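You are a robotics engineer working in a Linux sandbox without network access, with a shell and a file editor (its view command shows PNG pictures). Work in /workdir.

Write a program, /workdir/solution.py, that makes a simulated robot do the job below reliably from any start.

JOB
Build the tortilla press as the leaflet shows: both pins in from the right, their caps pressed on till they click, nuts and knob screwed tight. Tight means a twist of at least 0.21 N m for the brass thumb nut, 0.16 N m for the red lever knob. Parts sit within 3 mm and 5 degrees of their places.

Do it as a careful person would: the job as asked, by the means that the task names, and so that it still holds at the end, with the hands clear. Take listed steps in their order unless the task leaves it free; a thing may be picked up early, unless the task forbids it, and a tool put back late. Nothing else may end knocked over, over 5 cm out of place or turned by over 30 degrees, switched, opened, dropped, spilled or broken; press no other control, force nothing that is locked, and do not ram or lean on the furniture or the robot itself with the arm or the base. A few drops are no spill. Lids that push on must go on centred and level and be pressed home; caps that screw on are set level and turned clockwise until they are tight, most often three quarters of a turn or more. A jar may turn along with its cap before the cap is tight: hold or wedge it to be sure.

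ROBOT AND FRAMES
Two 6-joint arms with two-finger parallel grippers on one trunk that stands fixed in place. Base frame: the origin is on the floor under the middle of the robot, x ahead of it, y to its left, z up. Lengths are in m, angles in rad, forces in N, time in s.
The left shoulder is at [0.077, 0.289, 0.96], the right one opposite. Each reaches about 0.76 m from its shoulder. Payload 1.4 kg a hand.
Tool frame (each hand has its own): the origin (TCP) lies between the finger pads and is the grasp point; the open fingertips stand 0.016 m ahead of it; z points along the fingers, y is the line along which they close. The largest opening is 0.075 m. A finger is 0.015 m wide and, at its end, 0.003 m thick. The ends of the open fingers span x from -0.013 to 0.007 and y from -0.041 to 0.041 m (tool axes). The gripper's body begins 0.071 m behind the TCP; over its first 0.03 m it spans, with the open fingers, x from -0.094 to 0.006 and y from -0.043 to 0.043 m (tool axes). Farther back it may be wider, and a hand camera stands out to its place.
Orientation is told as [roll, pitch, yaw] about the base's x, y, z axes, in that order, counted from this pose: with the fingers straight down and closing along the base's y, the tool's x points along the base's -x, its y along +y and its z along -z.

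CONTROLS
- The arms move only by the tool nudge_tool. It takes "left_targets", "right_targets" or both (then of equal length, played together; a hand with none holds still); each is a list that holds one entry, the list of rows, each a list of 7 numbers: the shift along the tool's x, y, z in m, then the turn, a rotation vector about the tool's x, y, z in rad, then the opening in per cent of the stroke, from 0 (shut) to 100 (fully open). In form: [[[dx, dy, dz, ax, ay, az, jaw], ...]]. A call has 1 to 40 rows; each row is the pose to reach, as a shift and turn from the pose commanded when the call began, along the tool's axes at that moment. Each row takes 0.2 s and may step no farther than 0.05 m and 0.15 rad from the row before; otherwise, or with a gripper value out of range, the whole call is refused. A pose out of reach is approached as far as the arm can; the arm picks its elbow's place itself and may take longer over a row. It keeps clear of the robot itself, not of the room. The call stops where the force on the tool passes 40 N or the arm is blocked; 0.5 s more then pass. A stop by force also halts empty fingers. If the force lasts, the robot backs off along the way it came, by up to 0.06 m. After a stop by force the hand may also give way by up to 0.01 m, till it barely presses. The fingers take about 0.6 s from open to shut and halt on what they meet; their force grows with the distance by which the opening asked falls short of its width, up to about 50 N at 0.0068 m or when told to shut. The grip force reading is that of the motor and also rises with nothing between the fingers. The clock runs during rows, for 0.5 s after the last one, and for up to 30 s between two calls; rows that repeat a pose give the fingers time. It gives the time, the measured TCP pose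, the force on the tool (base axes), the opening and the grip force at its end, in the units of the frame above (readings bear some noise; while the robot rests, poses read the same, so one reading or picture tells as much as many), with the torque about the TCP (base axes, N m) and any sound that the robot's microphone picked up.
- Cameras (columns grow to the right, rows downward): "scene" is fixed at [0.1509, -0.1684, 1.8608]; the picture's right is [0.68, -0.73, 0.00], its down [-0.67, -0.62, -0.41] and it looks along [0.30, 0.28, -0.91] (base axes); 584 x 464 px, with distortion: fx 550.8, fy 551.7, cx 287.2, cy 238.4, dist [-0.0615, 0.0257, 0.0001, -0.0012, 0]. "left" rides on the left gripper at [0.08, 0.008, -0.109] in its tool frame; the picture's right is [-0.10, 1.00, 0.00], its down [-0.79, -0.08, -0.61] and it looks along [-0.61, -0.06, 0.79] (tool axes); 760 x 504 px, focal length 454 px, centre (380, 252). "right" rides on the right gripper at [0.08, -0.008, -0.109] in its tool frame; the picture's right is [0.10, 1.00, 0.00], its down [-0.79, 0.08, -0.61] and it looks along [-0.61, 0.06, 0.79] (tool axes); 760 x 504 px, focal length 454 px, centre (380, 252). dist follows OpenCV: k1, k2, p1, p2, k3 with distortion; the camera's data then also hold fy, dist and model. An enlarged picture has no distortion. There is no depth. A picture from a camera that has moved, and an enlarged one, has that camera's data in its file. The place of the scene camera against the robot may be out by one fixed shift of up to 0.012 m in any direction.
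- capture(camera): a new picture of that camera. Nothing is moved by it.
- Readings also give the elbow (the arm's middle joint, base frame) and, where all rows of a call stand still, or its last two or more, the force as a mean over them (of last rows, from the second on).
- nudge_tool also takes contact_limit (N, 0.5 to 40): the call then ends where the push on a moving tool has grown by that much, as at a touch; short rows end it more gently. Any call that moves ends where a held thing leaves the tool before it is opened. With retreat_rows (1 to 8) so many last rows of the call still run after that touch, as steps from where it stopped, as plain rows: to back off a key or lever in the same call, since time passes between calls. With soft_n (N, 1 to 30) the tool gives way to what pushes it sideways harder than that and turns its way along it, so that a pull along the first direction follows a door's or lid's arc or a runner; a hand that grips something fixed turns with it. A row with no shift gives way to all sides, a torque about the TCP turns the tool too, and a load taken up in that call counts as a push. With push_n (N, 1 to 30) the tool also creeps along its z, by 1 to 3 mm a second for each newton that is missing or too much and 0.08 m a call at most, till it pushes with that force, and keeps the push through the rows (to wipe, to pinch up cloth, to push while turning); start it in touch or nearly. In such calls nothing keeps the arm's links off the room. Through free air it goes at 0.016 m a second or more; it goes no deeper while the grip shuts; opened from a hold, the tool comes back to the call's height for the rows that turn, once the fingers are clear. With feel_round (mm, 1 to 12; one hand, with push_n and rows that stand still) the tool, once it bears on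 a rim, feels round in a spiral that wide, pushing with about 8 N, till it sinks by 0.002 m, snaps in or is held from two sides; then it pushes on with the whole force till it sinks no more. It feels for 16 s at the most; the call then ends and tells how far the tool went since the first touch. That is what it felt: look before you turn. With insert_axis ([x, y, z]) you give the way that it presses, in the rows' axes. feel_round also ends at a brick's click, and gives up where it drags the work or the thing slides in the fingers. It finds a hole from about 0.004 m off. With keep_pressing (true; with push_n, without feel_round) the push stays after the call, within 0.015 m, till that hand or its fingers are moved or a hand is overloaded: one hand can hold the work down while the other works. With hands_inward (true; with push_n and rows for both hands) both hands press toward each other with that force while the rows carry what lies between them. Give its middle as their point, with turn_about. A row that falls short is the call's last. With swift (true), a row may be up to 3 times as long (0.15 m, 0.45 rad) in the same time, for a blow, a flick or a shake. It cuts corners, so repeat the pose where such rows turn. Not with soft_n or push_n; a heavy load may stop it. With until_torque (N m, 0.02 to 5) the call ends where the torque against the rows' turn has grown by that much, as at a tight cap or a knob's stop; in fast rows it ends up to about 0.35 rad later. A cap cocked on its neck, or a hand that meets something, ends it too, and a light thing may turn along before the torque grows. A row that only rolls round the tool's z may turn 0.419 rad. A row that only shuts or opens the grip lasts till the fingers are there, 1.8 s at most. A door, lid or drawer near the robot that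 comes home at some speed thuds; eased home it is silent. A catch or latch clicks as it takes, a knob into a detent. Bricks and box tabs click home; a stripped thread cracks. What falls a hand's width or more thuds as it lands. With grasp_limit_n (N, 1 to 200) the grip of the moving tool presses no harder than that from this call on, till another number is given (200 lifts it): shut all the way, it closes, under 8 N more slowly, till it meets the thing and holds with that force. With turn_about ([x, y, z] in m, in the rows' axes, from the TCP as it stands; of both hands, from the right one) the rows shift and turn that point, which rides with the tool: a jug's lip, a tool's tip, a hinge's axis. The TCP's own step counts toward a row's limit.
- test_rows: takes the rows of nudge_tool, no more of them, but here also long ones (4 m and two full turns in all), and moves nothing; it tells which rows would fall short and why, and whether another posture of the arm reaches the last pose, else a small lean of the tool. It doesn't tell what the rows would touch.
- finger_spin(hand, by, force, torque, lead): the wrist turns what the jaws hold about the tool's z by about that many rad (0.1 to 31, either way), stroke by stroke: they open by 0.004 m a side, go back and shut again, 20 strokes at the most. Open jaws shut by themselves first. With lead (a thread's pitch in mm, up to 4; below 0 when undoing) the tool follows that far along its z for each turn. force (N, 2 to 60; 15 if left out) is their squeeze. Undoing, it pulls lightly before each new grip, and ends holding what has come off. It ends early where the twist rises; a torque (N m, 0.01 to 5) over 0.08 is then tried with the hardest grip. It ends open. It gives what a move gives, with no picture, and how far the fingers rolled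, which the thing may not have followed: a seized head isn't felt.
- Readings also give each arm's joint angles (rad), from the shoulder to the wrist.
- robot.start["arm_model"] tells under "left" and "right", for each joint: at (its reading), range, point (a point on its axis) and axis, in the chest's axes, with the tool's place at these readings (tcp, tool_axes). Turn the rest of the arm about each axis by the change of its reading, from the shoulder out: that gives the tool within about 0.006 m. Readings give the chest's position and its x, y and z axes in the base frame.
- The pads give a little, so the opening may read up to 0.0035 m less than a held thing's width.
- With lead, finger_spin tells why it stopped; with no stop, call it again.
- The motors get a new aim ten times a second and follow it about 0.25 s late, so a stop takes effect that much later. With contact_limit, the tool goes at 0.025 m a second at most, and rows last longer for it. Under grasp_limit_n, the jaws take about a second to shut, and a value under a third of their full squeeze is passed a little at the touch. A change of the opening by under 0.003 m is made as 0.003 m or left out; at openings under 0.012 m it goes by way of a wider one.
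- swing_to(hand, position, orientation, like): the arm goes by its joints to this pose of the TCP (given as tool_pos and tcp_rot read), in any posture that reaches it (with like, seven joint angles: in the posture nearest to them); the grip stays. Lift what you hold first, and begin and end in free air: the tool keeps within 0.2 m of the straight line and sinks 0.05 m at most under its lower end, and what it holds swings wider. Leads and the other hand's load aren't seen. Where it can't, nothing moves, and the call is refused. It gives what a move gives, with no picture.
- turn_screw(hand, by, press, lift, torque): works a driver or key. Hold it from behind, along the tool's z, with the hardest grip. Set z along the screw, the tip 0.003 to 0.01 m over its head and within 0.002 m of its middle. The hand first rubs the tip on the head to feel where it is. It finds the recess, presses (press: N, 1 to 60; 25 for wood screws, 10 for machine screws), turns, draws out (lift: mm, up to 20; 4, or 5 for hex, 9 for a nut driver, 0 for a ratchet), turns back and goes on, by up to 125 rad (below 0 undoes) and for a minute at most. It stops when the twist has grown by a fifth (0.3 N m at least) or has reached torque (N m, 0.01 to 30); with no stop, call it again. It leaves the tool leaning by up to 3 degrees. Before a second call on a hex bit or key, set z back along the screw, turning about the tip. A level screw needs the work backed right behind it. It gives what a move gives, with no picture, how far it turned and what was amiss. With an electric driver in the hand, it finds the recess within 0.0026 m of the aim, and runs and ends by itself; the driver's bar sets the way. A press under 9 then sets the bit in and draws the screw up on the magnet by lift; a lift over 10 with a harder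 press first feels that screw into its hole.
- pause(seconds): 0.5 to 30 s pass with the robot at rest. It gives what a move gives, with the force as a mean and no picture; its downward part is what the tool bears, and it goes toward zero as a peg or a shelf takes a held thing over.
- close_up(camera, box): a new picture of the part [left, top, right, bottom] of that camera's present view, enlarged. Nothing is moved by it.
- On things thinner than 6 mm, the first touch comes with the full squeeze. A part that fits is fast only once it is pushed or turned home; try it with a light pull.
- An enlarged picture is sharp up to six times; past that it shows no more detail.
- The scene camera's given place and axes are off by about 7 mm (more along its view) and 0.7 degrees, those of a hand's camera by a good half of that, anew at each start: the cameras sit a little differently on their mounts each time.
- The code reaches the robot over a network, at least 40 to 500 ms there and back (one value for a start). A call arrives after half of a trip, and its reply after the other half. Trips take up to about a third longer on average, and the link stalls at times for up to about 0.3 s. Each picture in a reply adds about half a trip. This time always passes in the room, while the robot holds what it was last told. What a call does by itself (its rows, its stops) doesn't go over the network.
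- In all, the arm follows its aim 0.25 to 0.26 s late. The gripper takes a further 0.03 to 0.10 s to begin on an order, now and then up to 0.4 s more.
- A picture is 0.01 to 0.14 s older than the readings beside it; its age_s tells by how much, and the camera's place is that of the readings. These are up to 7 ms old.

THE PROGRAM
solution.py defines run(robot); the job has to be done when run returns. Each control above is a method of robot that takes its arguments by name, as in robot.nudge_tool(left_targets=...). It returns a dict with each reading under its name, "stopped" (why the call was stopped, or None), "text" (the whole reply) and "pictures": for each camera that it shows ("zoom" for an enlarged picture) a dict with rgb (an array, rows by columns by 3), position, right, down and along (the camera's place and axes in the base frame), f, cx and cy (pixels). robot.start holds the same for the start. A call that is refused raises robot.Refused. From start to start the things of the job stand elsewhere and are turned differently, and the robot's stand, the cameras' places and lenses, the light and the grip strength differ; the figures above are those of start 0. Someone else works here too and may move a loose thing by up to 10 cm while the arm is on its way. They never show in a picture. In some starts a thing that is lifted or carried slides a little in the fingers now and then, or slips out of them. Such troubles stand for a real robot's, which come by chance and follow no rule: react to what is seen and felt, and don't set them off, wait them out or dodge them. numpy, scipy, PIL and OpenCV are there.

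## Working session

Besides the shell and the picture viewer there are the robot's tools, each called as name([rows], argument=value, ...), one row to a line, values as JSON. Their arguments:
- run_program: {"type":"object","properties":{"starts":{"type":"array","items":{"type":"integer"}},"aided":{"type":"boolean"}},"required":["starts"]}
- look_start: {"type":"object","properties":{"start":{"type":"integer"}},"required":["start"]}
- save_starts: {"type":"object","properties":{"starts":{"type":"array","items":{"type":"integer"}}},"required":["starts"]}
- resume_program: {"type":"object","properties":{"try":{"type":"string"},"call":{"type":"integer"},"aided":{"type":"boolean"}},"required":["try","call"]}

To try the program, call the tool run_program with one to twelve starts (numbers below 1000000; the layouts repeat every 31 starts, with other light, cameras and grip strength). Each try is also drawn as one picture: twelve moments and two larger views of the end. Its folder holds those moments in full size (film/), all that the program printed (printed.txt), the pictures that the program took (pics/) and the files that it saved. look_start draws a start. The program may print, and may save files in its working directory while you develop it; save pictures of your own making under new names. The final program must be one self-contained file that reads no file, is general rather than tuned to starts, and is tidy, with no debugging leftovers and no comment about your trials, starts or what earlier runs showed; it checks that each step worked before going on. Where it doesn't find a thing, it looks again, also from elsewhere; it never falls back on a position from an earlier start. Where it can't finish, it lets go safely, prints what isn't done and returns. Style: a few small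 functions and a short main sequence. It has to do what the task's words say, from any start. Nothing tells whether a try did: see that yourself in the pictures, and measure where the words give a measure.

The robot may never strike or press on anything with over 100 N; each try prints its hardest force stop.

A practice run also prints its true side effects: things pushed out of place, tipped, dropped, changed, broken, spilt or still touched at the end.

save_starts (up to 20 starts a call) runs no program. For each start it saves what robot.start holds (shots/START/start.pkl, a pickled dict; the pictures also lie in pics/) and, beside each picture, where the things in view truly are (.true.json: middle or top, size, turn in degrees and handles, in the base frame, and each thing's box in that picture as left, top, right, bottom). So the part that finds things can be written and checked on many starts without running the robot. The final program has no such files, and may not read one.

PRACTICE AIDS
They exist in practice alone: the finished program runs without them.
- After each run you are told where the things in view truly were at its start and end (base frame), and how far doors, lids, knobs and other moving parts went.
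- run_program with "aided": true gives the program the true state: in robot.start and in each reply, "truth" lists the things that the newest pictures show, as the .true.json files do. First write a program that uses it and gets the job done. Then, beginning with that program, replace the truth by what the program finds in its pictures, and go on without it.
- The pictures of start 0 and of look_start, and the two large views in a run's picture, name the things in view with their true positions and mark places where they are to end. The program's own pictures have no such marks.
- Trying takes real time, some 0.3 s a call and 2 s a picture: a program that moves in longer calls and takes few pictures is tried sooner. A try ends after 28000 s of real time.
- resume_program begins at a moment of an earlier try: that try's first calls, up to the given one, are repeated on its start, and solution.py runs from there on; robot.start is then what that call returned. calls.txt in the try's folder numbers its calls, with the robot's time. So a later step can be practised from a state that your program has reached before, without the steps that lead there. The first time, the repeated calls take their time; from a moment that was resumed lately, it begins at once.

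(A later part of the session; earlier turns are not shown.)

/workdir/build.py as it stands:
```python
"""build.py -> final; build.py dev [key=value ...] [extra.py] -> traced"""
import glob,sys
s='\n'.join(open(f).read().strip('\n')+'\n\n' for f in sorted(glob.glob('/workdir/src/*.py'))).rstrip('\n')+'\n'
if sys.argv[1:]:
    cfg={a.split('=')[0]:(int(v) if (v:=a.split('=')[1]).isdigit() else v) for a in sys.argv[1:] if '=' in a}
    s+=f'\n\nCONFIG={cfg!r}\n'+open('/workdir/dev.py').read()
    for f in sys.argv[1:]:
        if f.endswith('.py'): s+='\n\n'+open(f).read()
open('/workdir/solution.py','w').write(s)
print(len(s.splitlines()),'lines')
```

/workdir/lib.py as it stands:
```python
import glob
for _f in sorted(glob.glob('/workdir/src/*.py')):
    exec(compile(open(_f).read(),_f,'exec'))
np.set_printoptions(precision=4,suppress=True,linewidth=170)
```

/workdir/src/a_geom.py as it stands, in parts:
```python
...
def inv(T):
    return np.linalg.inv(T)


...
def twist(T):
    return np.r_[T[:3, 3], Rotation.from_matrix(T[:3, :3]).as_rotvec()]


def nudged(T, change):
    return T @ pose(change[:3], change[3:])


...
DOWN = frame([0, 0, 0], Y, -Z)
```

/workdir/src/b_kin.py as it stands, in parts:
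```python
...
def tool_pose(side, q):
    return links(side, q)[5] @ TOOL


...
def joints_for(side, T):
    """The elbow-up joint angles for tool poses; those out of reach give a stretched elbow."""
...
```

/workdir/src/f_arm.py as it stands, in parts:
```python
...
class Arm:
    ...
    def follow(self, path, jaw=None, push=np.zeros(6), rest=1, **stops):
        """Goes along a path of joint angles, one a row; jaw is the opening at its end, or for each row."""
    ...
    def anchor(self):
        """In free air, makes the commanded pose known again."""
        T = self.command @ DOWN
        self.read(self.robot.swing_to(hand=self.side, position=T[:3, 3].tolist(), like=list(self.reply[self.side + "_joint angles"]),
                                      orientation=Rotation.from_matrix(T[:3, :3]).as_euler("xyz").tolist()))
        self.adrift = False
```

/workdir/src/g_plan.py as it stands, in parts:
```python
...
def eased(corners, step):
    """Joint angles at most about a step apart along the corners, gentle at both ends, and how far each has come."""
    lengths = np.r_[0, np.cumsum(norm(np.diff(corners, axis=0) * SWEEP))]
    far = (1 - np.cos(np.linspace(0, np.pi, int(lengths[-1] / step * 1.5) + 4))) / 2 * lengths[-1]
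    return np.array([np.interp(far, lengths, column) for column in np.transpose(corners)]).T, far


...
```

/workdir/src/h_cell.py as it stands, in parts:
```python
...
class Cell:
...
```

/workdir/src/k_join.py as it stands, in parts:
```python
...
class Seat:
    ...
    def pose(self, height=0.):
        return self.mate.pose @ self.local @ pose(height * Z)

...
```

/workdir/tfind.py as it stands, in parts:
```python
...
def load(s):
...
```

```bash
cd /workdir && cat > cmds.py <<'E'
from lib import *
import pickle,sys
def commands(run):
    calls=pickle.load(open(glob.glob(f'/workdir/runs/{run}*')[0]+'/calls.pkl','rb'));C={};out=[]
    for n,name,k,r in calls:
        if name=='swing_to': C[k['hand']]=pose(k['position'],Rotation.from_euler('xyz',k['orientation']).as_rotvec())@DOWN;side=k['hand']
        elif name=='nudge_tool':
            side='left' if 'left_targets' in k else 'right';C[side]=nudged(C[side],np.array(k[side+'_targets'][0][-1][:6]))
        else: continue
        T=pose(r[side+'_tool_pos'],Rotation.from_euler('xyz',r[side+'_tcp_rot']).as_rotvec())@DOWN
        if r['stopped']: C[side]=T
        out.append((n,side,joints_for(side,C[side]),joints_for(side,T),r,k))
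    return out
if __name__=='__main__':
    np.set_printoptions(precision=1,suppress=True,linewidth=170,floatmode='fixed',formatter={'float':lambda x:f'{x:6.1f}'})
    a,b=int(sys.argv[2]),int(sys.argv[3]);last={}
    for n,side,c,q,r,k in commands(sys.argv[1]):
        if side in last and a<=n<=b: print(n,side[0],'dcmd',(c-last[side][0])*1e3,'dq',(q-last[side][1])*1e3,'lag',(c-q)*1e3)
        last[side]=c,q
E
python cmds.py 012 42 77; python cmds.py 012 100 125
```

```text
42 l dcmd [  -2.6   -4.5    4.6   -9.8    2.4    3.2] dq [  -4.4   -4.9   13.5  -11.5    4.2    8.6] lag [  -1.7   -1.9  -11.4   -6.1    5.7    6.1]
43 l dcmd [   5.2    4.7   -9.0   11.5   -9.2  -10.0] dq [   5.2    5.1  -19.6   16.1   -6.8   -1.9] lag [  -1.7   -2.4   -0.8  -10.6    3.3   -2.0]
44 l dcmd [  -5.2   -4.7    9.5  -13.2   11.7   -1.6] dq [  -6.9   -2.1   17.0  -16.1   13.1   -1.3] lag [   0.0   -5.0   -8.3   -7.7    1.9   -2.3]
47 l dcmd [   2.7   13.5   15.5  -25.4   -7.2   -1.6] dq [   4.4    6.4    6.7  -16.5   -6.0    0.2] lag [  -1.7    2.2    0.5  -16.5    0.7   -4.1]
48 l dcmd [  -0.0    3.3    1.5   -1.4   -1.4   -1.8] dq [  -2.4    6.4    3.4   -4.3    0.2   -1.8] lag [   0.7   -1.0   -1.3  -13.7   -0.9   -4.1]
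49 l dcmd [   1.9   -4.5   -2.6    8.0   -1.5   -0.4] dq [   1.6   -0.1    0.3    1.5   -1.2   -1.3] lag [   1.0   -5.4   -4.2   -7.1   -1.2   -3.2]
50 l dcmd [   0.6   -1.8   -1.4    0.8   -0.6    7.3] dq [   1.5   -0.1   -0.2    0.2   -3.0    0.5] lag [   0.1   -7.1   -5.4   -6.5    1.2    3.7]
51 l dcmd [  -4.9   -1.7   -1.2    0.7   10.1    0.0] dq [  -2.3   -0.6   -3.6    4.1    2.3    0.2] lag [  -2.6   -8.3   -3.0   -9.9    8.9    3.4]
54 l dcmd [   0.4    0.1    0.3   -5.4    0.9    1.9] dq [  -1.9   -3.0    2.8   -5.9    4.0    3.9] lag [  -0.2   -5.2   -5.5   -9.4    5.9    1.4]
55 l dcmd [   5.1    3.8   -2.8    8.6   -9.7   -9.1] dq [   2.8    1.0   -2.0    3.7   -1.3   -0.4] lag [   2.0   -2.3   -6.3   -4.5   -2.5   -7.2]
58 l dcmd [  -1.5    1.2   -0.7    1.2   -0.6    0.5] dq [   0.2    1.8   -2.3    0.7    0.3   -4.9] lag [   0.4   -3.0   -4.7   -4.0   -3.4   -1.8]
59 l dcmd [  -0.5   -0.1    2.8    0.0   -2.1    9.8] dq [   0.5    1.3   -1.7    0.2   -5.9    1.5] lag [  -0.6   -4.4   -0.2   -4.2    0.3    6.6]
60 l dcmd [  -3.9   -3.8    2.7   -0.1   11.2    1.6] dq [  -2.4    0.6   -2.7    6.0    1.7    3.7] lag [  -2.1   -8.7    5.2  -10.3    9.7    4.6]
61 l dcmd [  -0.2   -1.6    4.9  -10.9    2.4   -8.5] dq [  -1.1   -0.7    2.5   -2.0    7.4   -0.9] lag [  -1.2   -9.6    7.6  -19.1    4.8   -2.9]
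62 l dcmd [   3.7   -1.0    2.9   -3.2  -12.1   -0.7] dq [   2.2   -0.9    5.2   -4.2   -8.2   -4.8] lag [   0.3   -9.8    5.3  -18.1    0.9    1.2]
65 l dcmd [  -0.1   -0.3   -1.7    7.6    7.9    7.8] dq [   1.1    0.8   -1.4    1.1    4.3    3.7] lag [  -0.9  -10.9    5.1  -11.6    4.6    5.3]
66 l dcmd [  -3.8   -1.2   -0.4    0.5   -9.5    0.8] dq [  -4.0   -0.4   -0.9    1.0   -3.5    1.9] lag [  -0.7  -11.7    5.6  -12.1   -1.5    4.2]
67 l dcmd [   4.2   -0.9    0.4   -0.3    9.3   -7.8] dq [   4.1   -0.7    1.3   -1.6    5.4   -1.2] lag [  -0.5  -11.9    4.8  -10.8    2.3   -2.4]
68 l dcmd [  -3.8   -0.3   -0.6    0.9  -11.1    0.2] dq [  -3.0   -2.1    1.9   -0.8   -5.3   -1.0] lag [  -1.3  -10.1    2.2   -9.0   -3.4   -1.2]
69 l dcmd [  -0.0    9.5   10.5  -22.1    0.0    7.1] dq [  -0.8    5.6    6.9  -14.6   -2.2    0.5] lag [  -0.5   -6.3    5.8  -16.6   -1.2    5.3]
70 l dcmd [   3.0    5.5    6.7  -12.3    8.7   -0.0] dq [   4.0    3.9    5.4   -8.9    0.9    0.0] lag [  -1.4   -4.6    7.1  -20.0    6.5    5.3]
71 l dcmd [  -3.0    4.3    5.0   -9.3    0.0   -0.0] dq [  -2.0    0.1    9.4  -11.2    1.3    1.7] lag [  -2.4   -0.5    2.7  -18.0    5.2    3.6]
72 l dcmd [   0.0    3.1    3.4   -6.6    0.0   -7.1] dq [   1.0    1.1    5.9   -7.5   -1.2   -1.0] lag [  -3.4    1.6    0.2  -17.1    6.5   -2.5]
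73 l dcmd [   0.0    2.8    3.0   -5.8    0.0   -0.0] dq [   0.5    3.0    9.3  -10.0    0.3    0.7] lag [  -3.9    1.4   -6.1  -12.9    6.1   -3.2]
74 l dcmd [   0.0    5.6    5.8  -11.4    0.0   -0.0] dq [  -1.1    3.1    9.8  -15.5   -1.1   -0.2] lag [  -2.8    3.8  -10.1   -8.9    7.2   -3.1]
75 l dcmd [   0.0    5.2    5.1  -10.4    0.0   -0.0] dq [  -3.6    9.0    2.1   -8.4    1.6    1.8] lag [   0.8    0.1   -7.1  -10.9    5.7   -4.9]
76 l dcmd [   3.0    7.1    6.5  -13.6    0.0    0.0] dq [   4.0    8.1    1.0   -9.4   -0.9   -2.9] lag [  -0.2   -0.9   -1.6  -15.1    6.6   -1.9]
77 l dcmd [   0.0    2.8    2.5   -5.3    0.0   -0.0] dq [  -0.5    2.3    2.4   -2.9    1.9    1.7] lag [   0.3   -0.4   -1.6  -17.5    4.6   -3.6]
100 r dcmd [ -68.7   51.1   -0.9  -51.9  214.5   36.1] dq [ -66.9   47.7    6.1  -40.2  197.8   34.6] lag [  -1.8   -0.1    1.8  -16.0   22.0    5.8]
101 r dcmd [  -0.5    0.3    3.4   -7.6    9.9    5.9] dq [  -0.2    1.9    2.8  -12.5   13.3    5.3] lag [  -2.1   -1.7    2.3  -11.0   18.6    6.5]
102 r dcmd [  -0.5   -4.1    0.1    9.4  -10.1   -0.4] dq [  -3.1    0.2    0.7    2.5    0.6    8.6] lag [   0.4   -6.0    1.8   -4.2    7.9   -2.5]
103 r dcmd [   6.7   -1.6   -0.4    1.4   -3.6  -16.8] dq [   5.7   -3.2    0.2    4.7   -1.7  -11.7] lag [   1.4   -4.3    1.3   -7.5    6.0   -7.5]
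104 r dcmd [   0.1    3.6   -0.5   -8.4   -2.1    0.2] dq [   0.6    0.5    1.4   -9.0   -0.1   -3.7] lag [   0.9   -1.2   -0.6   -6.9    4.0   -3.6]
107 r dcmd [  14.5   -8.5   10.5  -26.8   -5.2  -24.4] dq [  14.6   -6.6    7.6  -14.9   -5.1  -19.3] lag [   0.7   -3.2    2.3  -18.8    3.9   -8.8]
108 r dcmd [  -0.4    3.9    0.9   -4.6   -2.0   -0.8] dq [   0.5    1.7   -0.1   -7.3   -0.7   -4.2] lag [  -0.2   -0.9    3.3  -16.1    2.6   -5.4]
109 r dcmd [  -5.7   -0.1    0.9    7.2   -1.5   11.9] dq [  -4.9    2.5   -6.4    6.1    0.0    3.7] lag [  -1.0   -3.5   10.7  -14.9    1.1    2.8]
110 r dcmd [   0.3   -4.7    6.1   -9.6   -1.5    1.5] dq [  -1.6   -1.4   15.7  -27.8    0.4    0.2] lag [   1.0   -6.9    1.1    3.3   -0.8    4.1]
111 r dcmd [   6.5   -0.8   -7.7   24.4   -1.7    1.5] dq [   8.2   -2.4   -7.5   25.3   -6.4   -0.7] lag [  -0.7   -5.3    0.9    2.4    4.0    6.3]
114 r dcmd [  -4.3   -1.7    0.8   -6.2    6.9   -2.7] dq [  -3.3   -1.9    1.4    0.2   -0.5    1.5] lag [  -1.7   -5.2    0.3   -4.0   11.3    2.1]
115 r dcmd [  -1.8    3.8   -0.8   -2.0    3.6  -10.3] dq [  -3.5    0.5    0.4    0.0    2.4   -1.8] lag [   0.0   -1.9   -0.9   -6.0   12.5   -6.4]
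116 r dcmd [   5.8    0.8   -1.1   -2.0    1.7   -1.4] dq [   5.6    0.2    1.1   -5.9    0.3   -9.6] lag [   0.2   -1.3   -3.1   -2.2   13.9    1.8]
117 r dcmd [  -5.5    0.8   -1.9    8.6    1.5   15.4] dq [  -5.2   -0.4    0.4    0.3    1.8    7.6] lag [  -0.1   -0.1   -5.4    6.1   13.5    9.6]
118 r dcmd [   5.5    1.1   -2.2    2.3   -0.0    1.9] dq [   5.1   -0.3   -3.6    7.2   -0.4    8.8] lag [   0.3    1.2   -4.1    1.2   13.9    2.7]
121 r dcmd [   0.4   -0.4    2.1   -6.5    0.1  -11.1] dq [   3.0    0.9    0.2   -2.7    0.3   -8.1] lag [  -2.3   -0.1   -2.2   -2.6   13.6   -0.3]
122 r dcmd [  -7.5    0.3    1.1   -1.8    0.1   -1.8] dq [  -9.8    0.3   -2.6    7.7    5.0    3.9] lag [  -0.1   -0.1    1.5  -12.2    8.8   -6.0]
123 r dcmd [   7.2    0.1    3.2   -8.1  -10.8   -4.8] dq [   8.6   -1.2    7.0  -15.7   -6.5   -9.6] lag [  -1.6    1.3   -2.4   -4.5    4.5   -1.2]
124 r dcmd [  -6.6    1.3   -3.8   10.3    8.4   12.0] dq [  -5.9    1.9   -2.6    0.3    2.3   -2.5] lag [  -2.2    0.6   -3.6    5.5   10.6   13.3]
125 r dcmd [   0.2   -0.3   -0.4    4.1   -0.5    6.5] dq [  -0.1    0.3   -0.3    1.0   -0.1    5.6] lag [  -1.9   -0.0   -3.8    8.6   10.3   14.2]
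```

```bash
cd /workdir && cat > exp_fine.py <<'E'
def experiment(robot):
    cell=Cell(robot);arm=cell.arms[0];arm.anchor()
    T=pose([.46,.15,.92],Y*-.5)@DOWN
    arm.follow(eased([arm.joints,joints_for('left',T)],.045)[0][1:],rest=3)
    def step(d,rows=1):
        robot.nudge_tool(left_targets=[[[*d,100.]]*rows])
    for k in range(4): step([0]*6)
    for axis in (2,0,1):
        for s in (1,-1):
            for k in range(8): step((np.eye(6)[axis]*s*.0004).tolist())
    for s in (1,-1):
        for k in range(4): step((np.eye(6)[2]*s*.001).tolist(),6)
    for s in (1,-1):
        for k in range(6): step((np.eye(6)[4]*s*.003).tolist())
E
python build.py dev exp_fine.py
```

```text
1665 lines
```

run_program(starts=[4], aided=true)

```text
start 4: the program ran to its end; ended at 77 s after 74 calls; force stops 0; side effects: none; picture: runs/013_start4/film.png
truly, at the start (base frame, m): press base middle [0.449, 0.118, 0.772], turned -94.0 degrees; pressing plate middle [0.494, 0.352, 0.774], turned -91.0 degrees; pressure block middle [0.336, 0.36, 0.759], turned 8.0 degrees; lever fork middle [0.587, -0.125, 0.795], turned -90.0 degrees; press lever middle [0.454, 0.493, 0.768], turned -91.0 degrees; long pin middle [0.465, -0.131, 0.764], turned 0.0 degrees; short pin middle [0.405, -0.071, 0.764], turned 0.0 degrees; red pin cap middle [0.404, -0.16, 0.757], turned 180.0 degrees; red pin cap middle [0.404, -0.215, 0.757], turned 180.0 degrees; brass thumb nut middle [0.306, -0.034, 0.758], turned -144.0 degrees; brass thumb nut middle [0.331, -0.094, 0.758], turned -147.0 degrees; red lever knob middle [0.327, -0.205, 0.765], turned 45.0 degrees; blue prep board middle [0.451, 0.398, 0.744], turned -91.0 degrees; black prep board middle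 [0.45, -0.13, 0.752], turned -90.0 degrees
truly, at the end (base frame, m): press base middle [0.449, 0.118, 0.772], turned -94.0 degrees; pressing plate middle [0.494, 0.352, 0.774], turned -91.0 degrees; pressure block middle [0.336, 0.36, 0.759], turned 8.0 degrees; lever fork middle [0.587, -0.125, 0.795], turned -90.0 degrees; press lever middle [0.454, 0.493, 0.768], turned -91.0 degrees; long pin middle [0.465, -0.131, 0.764], turned 0.0 degrees; short pin middle [0.405, -0.071, 0.764], turned 0.0 degrees; red pin cap middle [0.404, -0.16, 0.757], turned 180.0 degrees; red pin cap middle [0.404, -0.215, 0.757], turned 180.0 degrees; brass thumb nut middle [0.306, -0.034, 0.758], turned -144.0 degrees; brass thumb nut middle [0.331, -0.094, 0.758], turned -147.0 degrees; red lever knob middle [0.327, -0.205, 0.765], turned 45.0 degrees; press leaflet middle [0.749, 0.159, 0.873], turned -95.0 degrees; blue prep board middle [0.451, 0.398, 0.744], turned -91.0 degrees; black prep board middle [0.45, -0.13, 0.752], turned -90.0 degrees
calls 74 time 77.4 cpu 1
```

```bash
cd /workdir && python - <<'E'
from cmds import *
np.set_printoptions(formatter={'float':lambda x:f'{x:5.1f}'})
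L=commands('013');C0=tool_pose('left',L[1][2]);j0=np.array(L[1][4]['left_joint angles'])
for n,s,c,q,r,k in L[1:]:
    tc=twist(inv(C0)@tool_pose('left',c))*1e3;tq=twist(inv(C0)@tool_pose('left',q))*1e3
    if n<24 or n>54: print(n,tc[[0,1,2,4]],tq,(c-q)*1e3,np.round((np.array(r['left_joint angles'])-j0)*1e3).astype(int).tolist())
E
```

```text
2 [  0.0   0.0   0.0   0.0] [  1.7   0.4   1.0   0.3   7.9   6.3] [ -0.8  -3.5   0.4  -4.2   3.4   5.6] [0, 0, 0, 0, 0, 0, 0]
3 [  0.0   0.0   0.0   0.0] [  1.7   0.4   1.0   0.3   7.9   6.3] [ -0.8  -3.5   0.4  -4.2   3.4   5.6] [0, 0, 0, 0, 0, 0, 0]
4 [  0.0   0.0   0.0   0.0] [  1.8   0.3   1.0   0.3   7.9   6.3] [ -0.5  -3.4  -0.1  -3.9   3.2   5.3] [0, 2, 0, 0, 0, 0, 0]
5 [  0.0   0.0   0.0   0.0] [  1.8   0.3   1.0   0.3   7.9   6.3] [ -0.5  -3.4  -0.1  -3.9   3.2   5.3] [0, 2, 0, 0, 0, 0, 0]
6 [  0.0   0.0   0.0   0.0] [  1.8   0.3   1.0   0.3   7.9   6.3] [ -0.5  -3.4  -0.1  -3.9   3.2   5.3] [0, 2, 0, 0, 0, 0, 0]
7 [ -0.0   0.0   0.4   0.0] [  1.7   0.0   1.3   0.3   7.9   6.3] [  0.1  -4.1   1.5  -4.8   2.9   4.8] [2, 4, 0, -2, 0, 0, 0]
8 [ -0.0   0.0   0.8   0.0] [  1.6   0.0   1.4   0.3   7.9   6.3] [  0.2  -3.5   2.0  -6.1   2.9   4.7] [2, 4, 0, -2, 0, 0, 0]
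9 [ -0.0   0.0   1.2  -0.0] [  1.6   0.4   1.4  -0.7   7.9   4.5] [ -0.3  -2.1   1.6  -7.2   2.3   3.4] [0, 2, 0, 0, 0, 0, 0]
10 [  0.0   0.0   1.6  -0.0] [  1.3   0.9   1.6  -0.7   7.9   4.5] [ -1.7  -1.8   2.2  -7.9   2.9   4.6] [-2, 4, 0, -2, 0, 0, 0]
11 [ -0.0   0.0   2.0  -0.0] [  1.8  -0.2   1.5  -0.7   7.9   4.5] [  1.6  -0.9   2.1  -9.2   1.4   1.6] [2, 4, 0, -2, 0, 0, 2]
12 [ -0.0   0.0   2.4   0.0] [  1.8  -0.2   1.5  -0.7   7.9   4.5] [  1.8   0.0   2.2 -10.3   1.3   1.5] [2, 4, 0, -2, 0, 0, 2]
13 [ -0.0   0.0   2.8   0.0] [  1.6  -0.5   1.8  -0.7   7.9   4.5] [  2.4  -0.7   3.7 -11.3   1.0   0.9] [2, 5, 0, -3, 0, 0, 2]
14 [ -0.0   0.0   3.2   0.0] [  1.2  -0.7   2.4  -0.7   7.9   4.5] [  2.4  -2.3   6.2 -12.1   1.0   0.8] [2, 7, 0, -3, 0, 0, 2]
15 [ -0.0   0.0   2.8   0.0] [  1.2  -0.7   2.3  -0.7   7.9   4.5] [  2.2  -3.2   6.4 -11.4   1.1   1.0] [2, 7, 0, -5, 0, 0, 2]
16 [ -0.0   0.0   2.4   0.0] [ -0.3  -0.7   1.9   0.4   4.9   2.8] [  0.9  -4.3  10.0 -10.4   1.6   1.1] [0, 7, 0, -8, 0, 0, 2]
17 [ -0.0   0.0   2.0  -0.0] [ -0.4  -0.3   1.7   0.4   4.9   2.8] [ -0.3  -4.4   9.6  -9.6   2.2   2.1] [0, 7, 0, -7, 0, 0, 2]
18 [  0.0   0.0   1.6  -0.0] [ -0.4  -0.2   1.8   0.4   4.9   2.8] [ -0.7  -5.3   9.0  -8.1   2.3   2.5] [0, 7, 0, -7, 0, 0, 2]
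19 [ -0.0   0.0   1.2  -0.0] [ -0.2  -0.8   1.7   0.4   4.9   2.8] [  0.7  -6.5   9.2  -7.4   1.7   1.3] [2, 7, 0, -7, 0, 0, 2]
20 [ -0.0   0.0   0.8   0.0] [ -0.4  -0.4   1.5   0.4   4.9   2.8] [ -0.5  -7.1   9.3  -6.7   2.3   2.4] [0, 5, 0, -7, 0, 0, 2]
21 [ -0.0   0.0   0.4   0.0] [ -0.1  -0.9   1.2   0.4   4.9   2.8] [  0.9  -7.3   9.0  -6.4   1.6   1.1] [2, 5, 0, -7, 0, 0, 2]
22 [  0.0   0.0   0.0   0.0] [  0.2  -0.6   0.9   0.4   4.9   2.8] [  0.4  -6.3   6.6  -5.0   1.9   1.6] [2, 4, 0, -5, 0, 0, 2]
23 [  0.4   0.0  -0.0   0.0] [  0.2  -0.6   0.9   0.4   4.9   2.8] [  0.0  -7.3   8.8  -6.1   2.0   1.9] [2, 4, 0, -5, 0, 0, 2]
55 [  0.0   0.0   1.0   0.0] [ -1.1   1.0   0.2   1.9  -0.1   0.2] [ -3.8   1.2   3.1  -2.9   3.5   3.7] [-2, 0, 0, -3, -3, 0, 2]
56 [  0.0   0.0   2.0  -0.0] [ -0.5   0.9   1.4   0.9   2.9   0.2] [ -3.1  -0.2   4.2  -6.0   3.3   2.5] [-2, 2, 0, -3, -3, 0, 2]
57 [  0.0   0.0   3.0  -0.0] [ -0.3   1.1   1.9   0.9   2.9   0.2] [ -3.2   1.8   3.1  -6.8   3.3   2.6] [-3, 4, 0, -3, -3, 0, 2]
58 [  0.0   0.0   4.0   0.0] [  0.1   1.2   2.6   0.9   2.9   0.2] [ -3.0   3.6   0.5  -6.0   3.2   2.4] [-3, 5, 0, 0, -9, 0, 2]
59 [  0.0   0.0   3.0  -0.0] [  0.4   0.5   2.5   1.9   2.9   1.9] [ -1.7   1.3   0.0  -3.2   3.5   3.1] [-2, 5, 0, 0, -7, 0, 2]
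60 [  0.0   0.0   2.0  -0.0] [  0.8   0.7   2.5   1.9   2.9   1.9] [ -2.3   0.4  -3.1   1.0   3.8   3.6] [-2, 4, 0, 2, -7, 0, 2]
61 [  0.0   0.0   1.0   0.0] [  0.7   0.0   2.1   1.9   2.9   1.9] [ -1.0  -2.4  -1.2   1.6   3.2   2.4] [0, 4, 0, 2, -7, 0, 2]
62 [  0.0   0.0   0.0   0.0] [  0.5   0.0   1.9   1.9   2.9   1.9] [ -1.6  -4.9  -0.1   3.1   3.5   3.0] [0, 4, 0, 0, -7, 0, 2]
63 [  0.0   0.0   0.0   3.0] [  0.4   0.0   1.8   1.9   2.9   1.9] [ -1.1  -2.6  -3.7   7.3   2.2   3.0] [0, 4, 0, 0, -7, 0, 2]
64 [  0.0   0.0   0.0   6.0] [ -0.2   1.0   0.6   0.9   2.9   0.2] [ -2.8   2.1  -5.7   7.4   1.0   3.3] [-2, 0, 0, -2, -2, 0, 2]
65 [  0.0   0.0  -0.0   9.0] [ -1.0   0.9  -0.3   0.9   2.9   0.2] [ -2.2   4.4  -5.0   7.0  -0.3   3.3] [-2, 0, 0, -7, 5, 0, 2]
66 [  0.0   0.0   0.0  12.0] [ -1.1  -0.1   0.1   1.9   2.9   1.9] [  0.1   4.1  -6.6  11.8  -1.5   3.5] [0, 4, 0, -10, 4, 0, 2]
67 [ -0.0  -0.0  -0.0  15.0] [ -0.8   0.1   0.2  -0.1   6.9   1.9] [  0.5   3.5  -6.2  10.3  -3.2   2.9] [0, 5, 0, -12, 9, 0, 2]
68 [ -0.0   0.0  -0.0  18.0] [ -0.7   1.2   0.1  -0.1   7.9   1.9] [ -1.6   7.4 -12.1  14.6  -2.9   5.1] [-3, 5, 0, -14, 11, 0, 2]
69 [ -0.0  -0.0  -0.0  15.0] [ -0.4  -0.2  -0.2  -1.7   9.9   2.8] [  1.9   2.0  -2.8   4.7  -4.2   1.9] [0, 7, 0, -17, 16, 0, 3]
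70 [  0.0   0.0   0.0  12.0] [ -0.4  -0.3  -0.2  -1.7   9.9   2.8] [  1.6  -0.3   1.4   0.1  -3.0   1.6] [0, 7, 0, -17, 16, 0, 3]
71 [  0.0   0.0  -0.0   9.0] [ -0.0   0.1  -0.0  -1.7  11.9   2.8] [  0.1  -2.7   4.8  -5.5  -0.6   2.0] [0, 7, 0, -15, 16, 0, 2]
72 [  0.0   0.0   0.0   6.0] [  0.5   0.3  -0.1  -1.7   9.9   2.8] [ -0.0  -1.6   2.8  -5.5  -0.2   2.0] [0, 4, 0, -8, 11, 0, 2]
73 [  0.0   0.0   0.0   3.0] [  1.8   0.8   0.5  -1.7   9.9   2.8] [ -0.9  -1.3  -1.6  -4.1   1.3   2.2] [0, 4, 0, -3, 5, 0, 2]
74 [  0.0   0.0   0.0   0.0] [  1.2   1.0   0.4  -1.7   9.9   2.8] [ -2.4  -4.6   5.4 -10.5   3.0   3.0] [-2, 4, 0, -5, 5, 0, 2]
```

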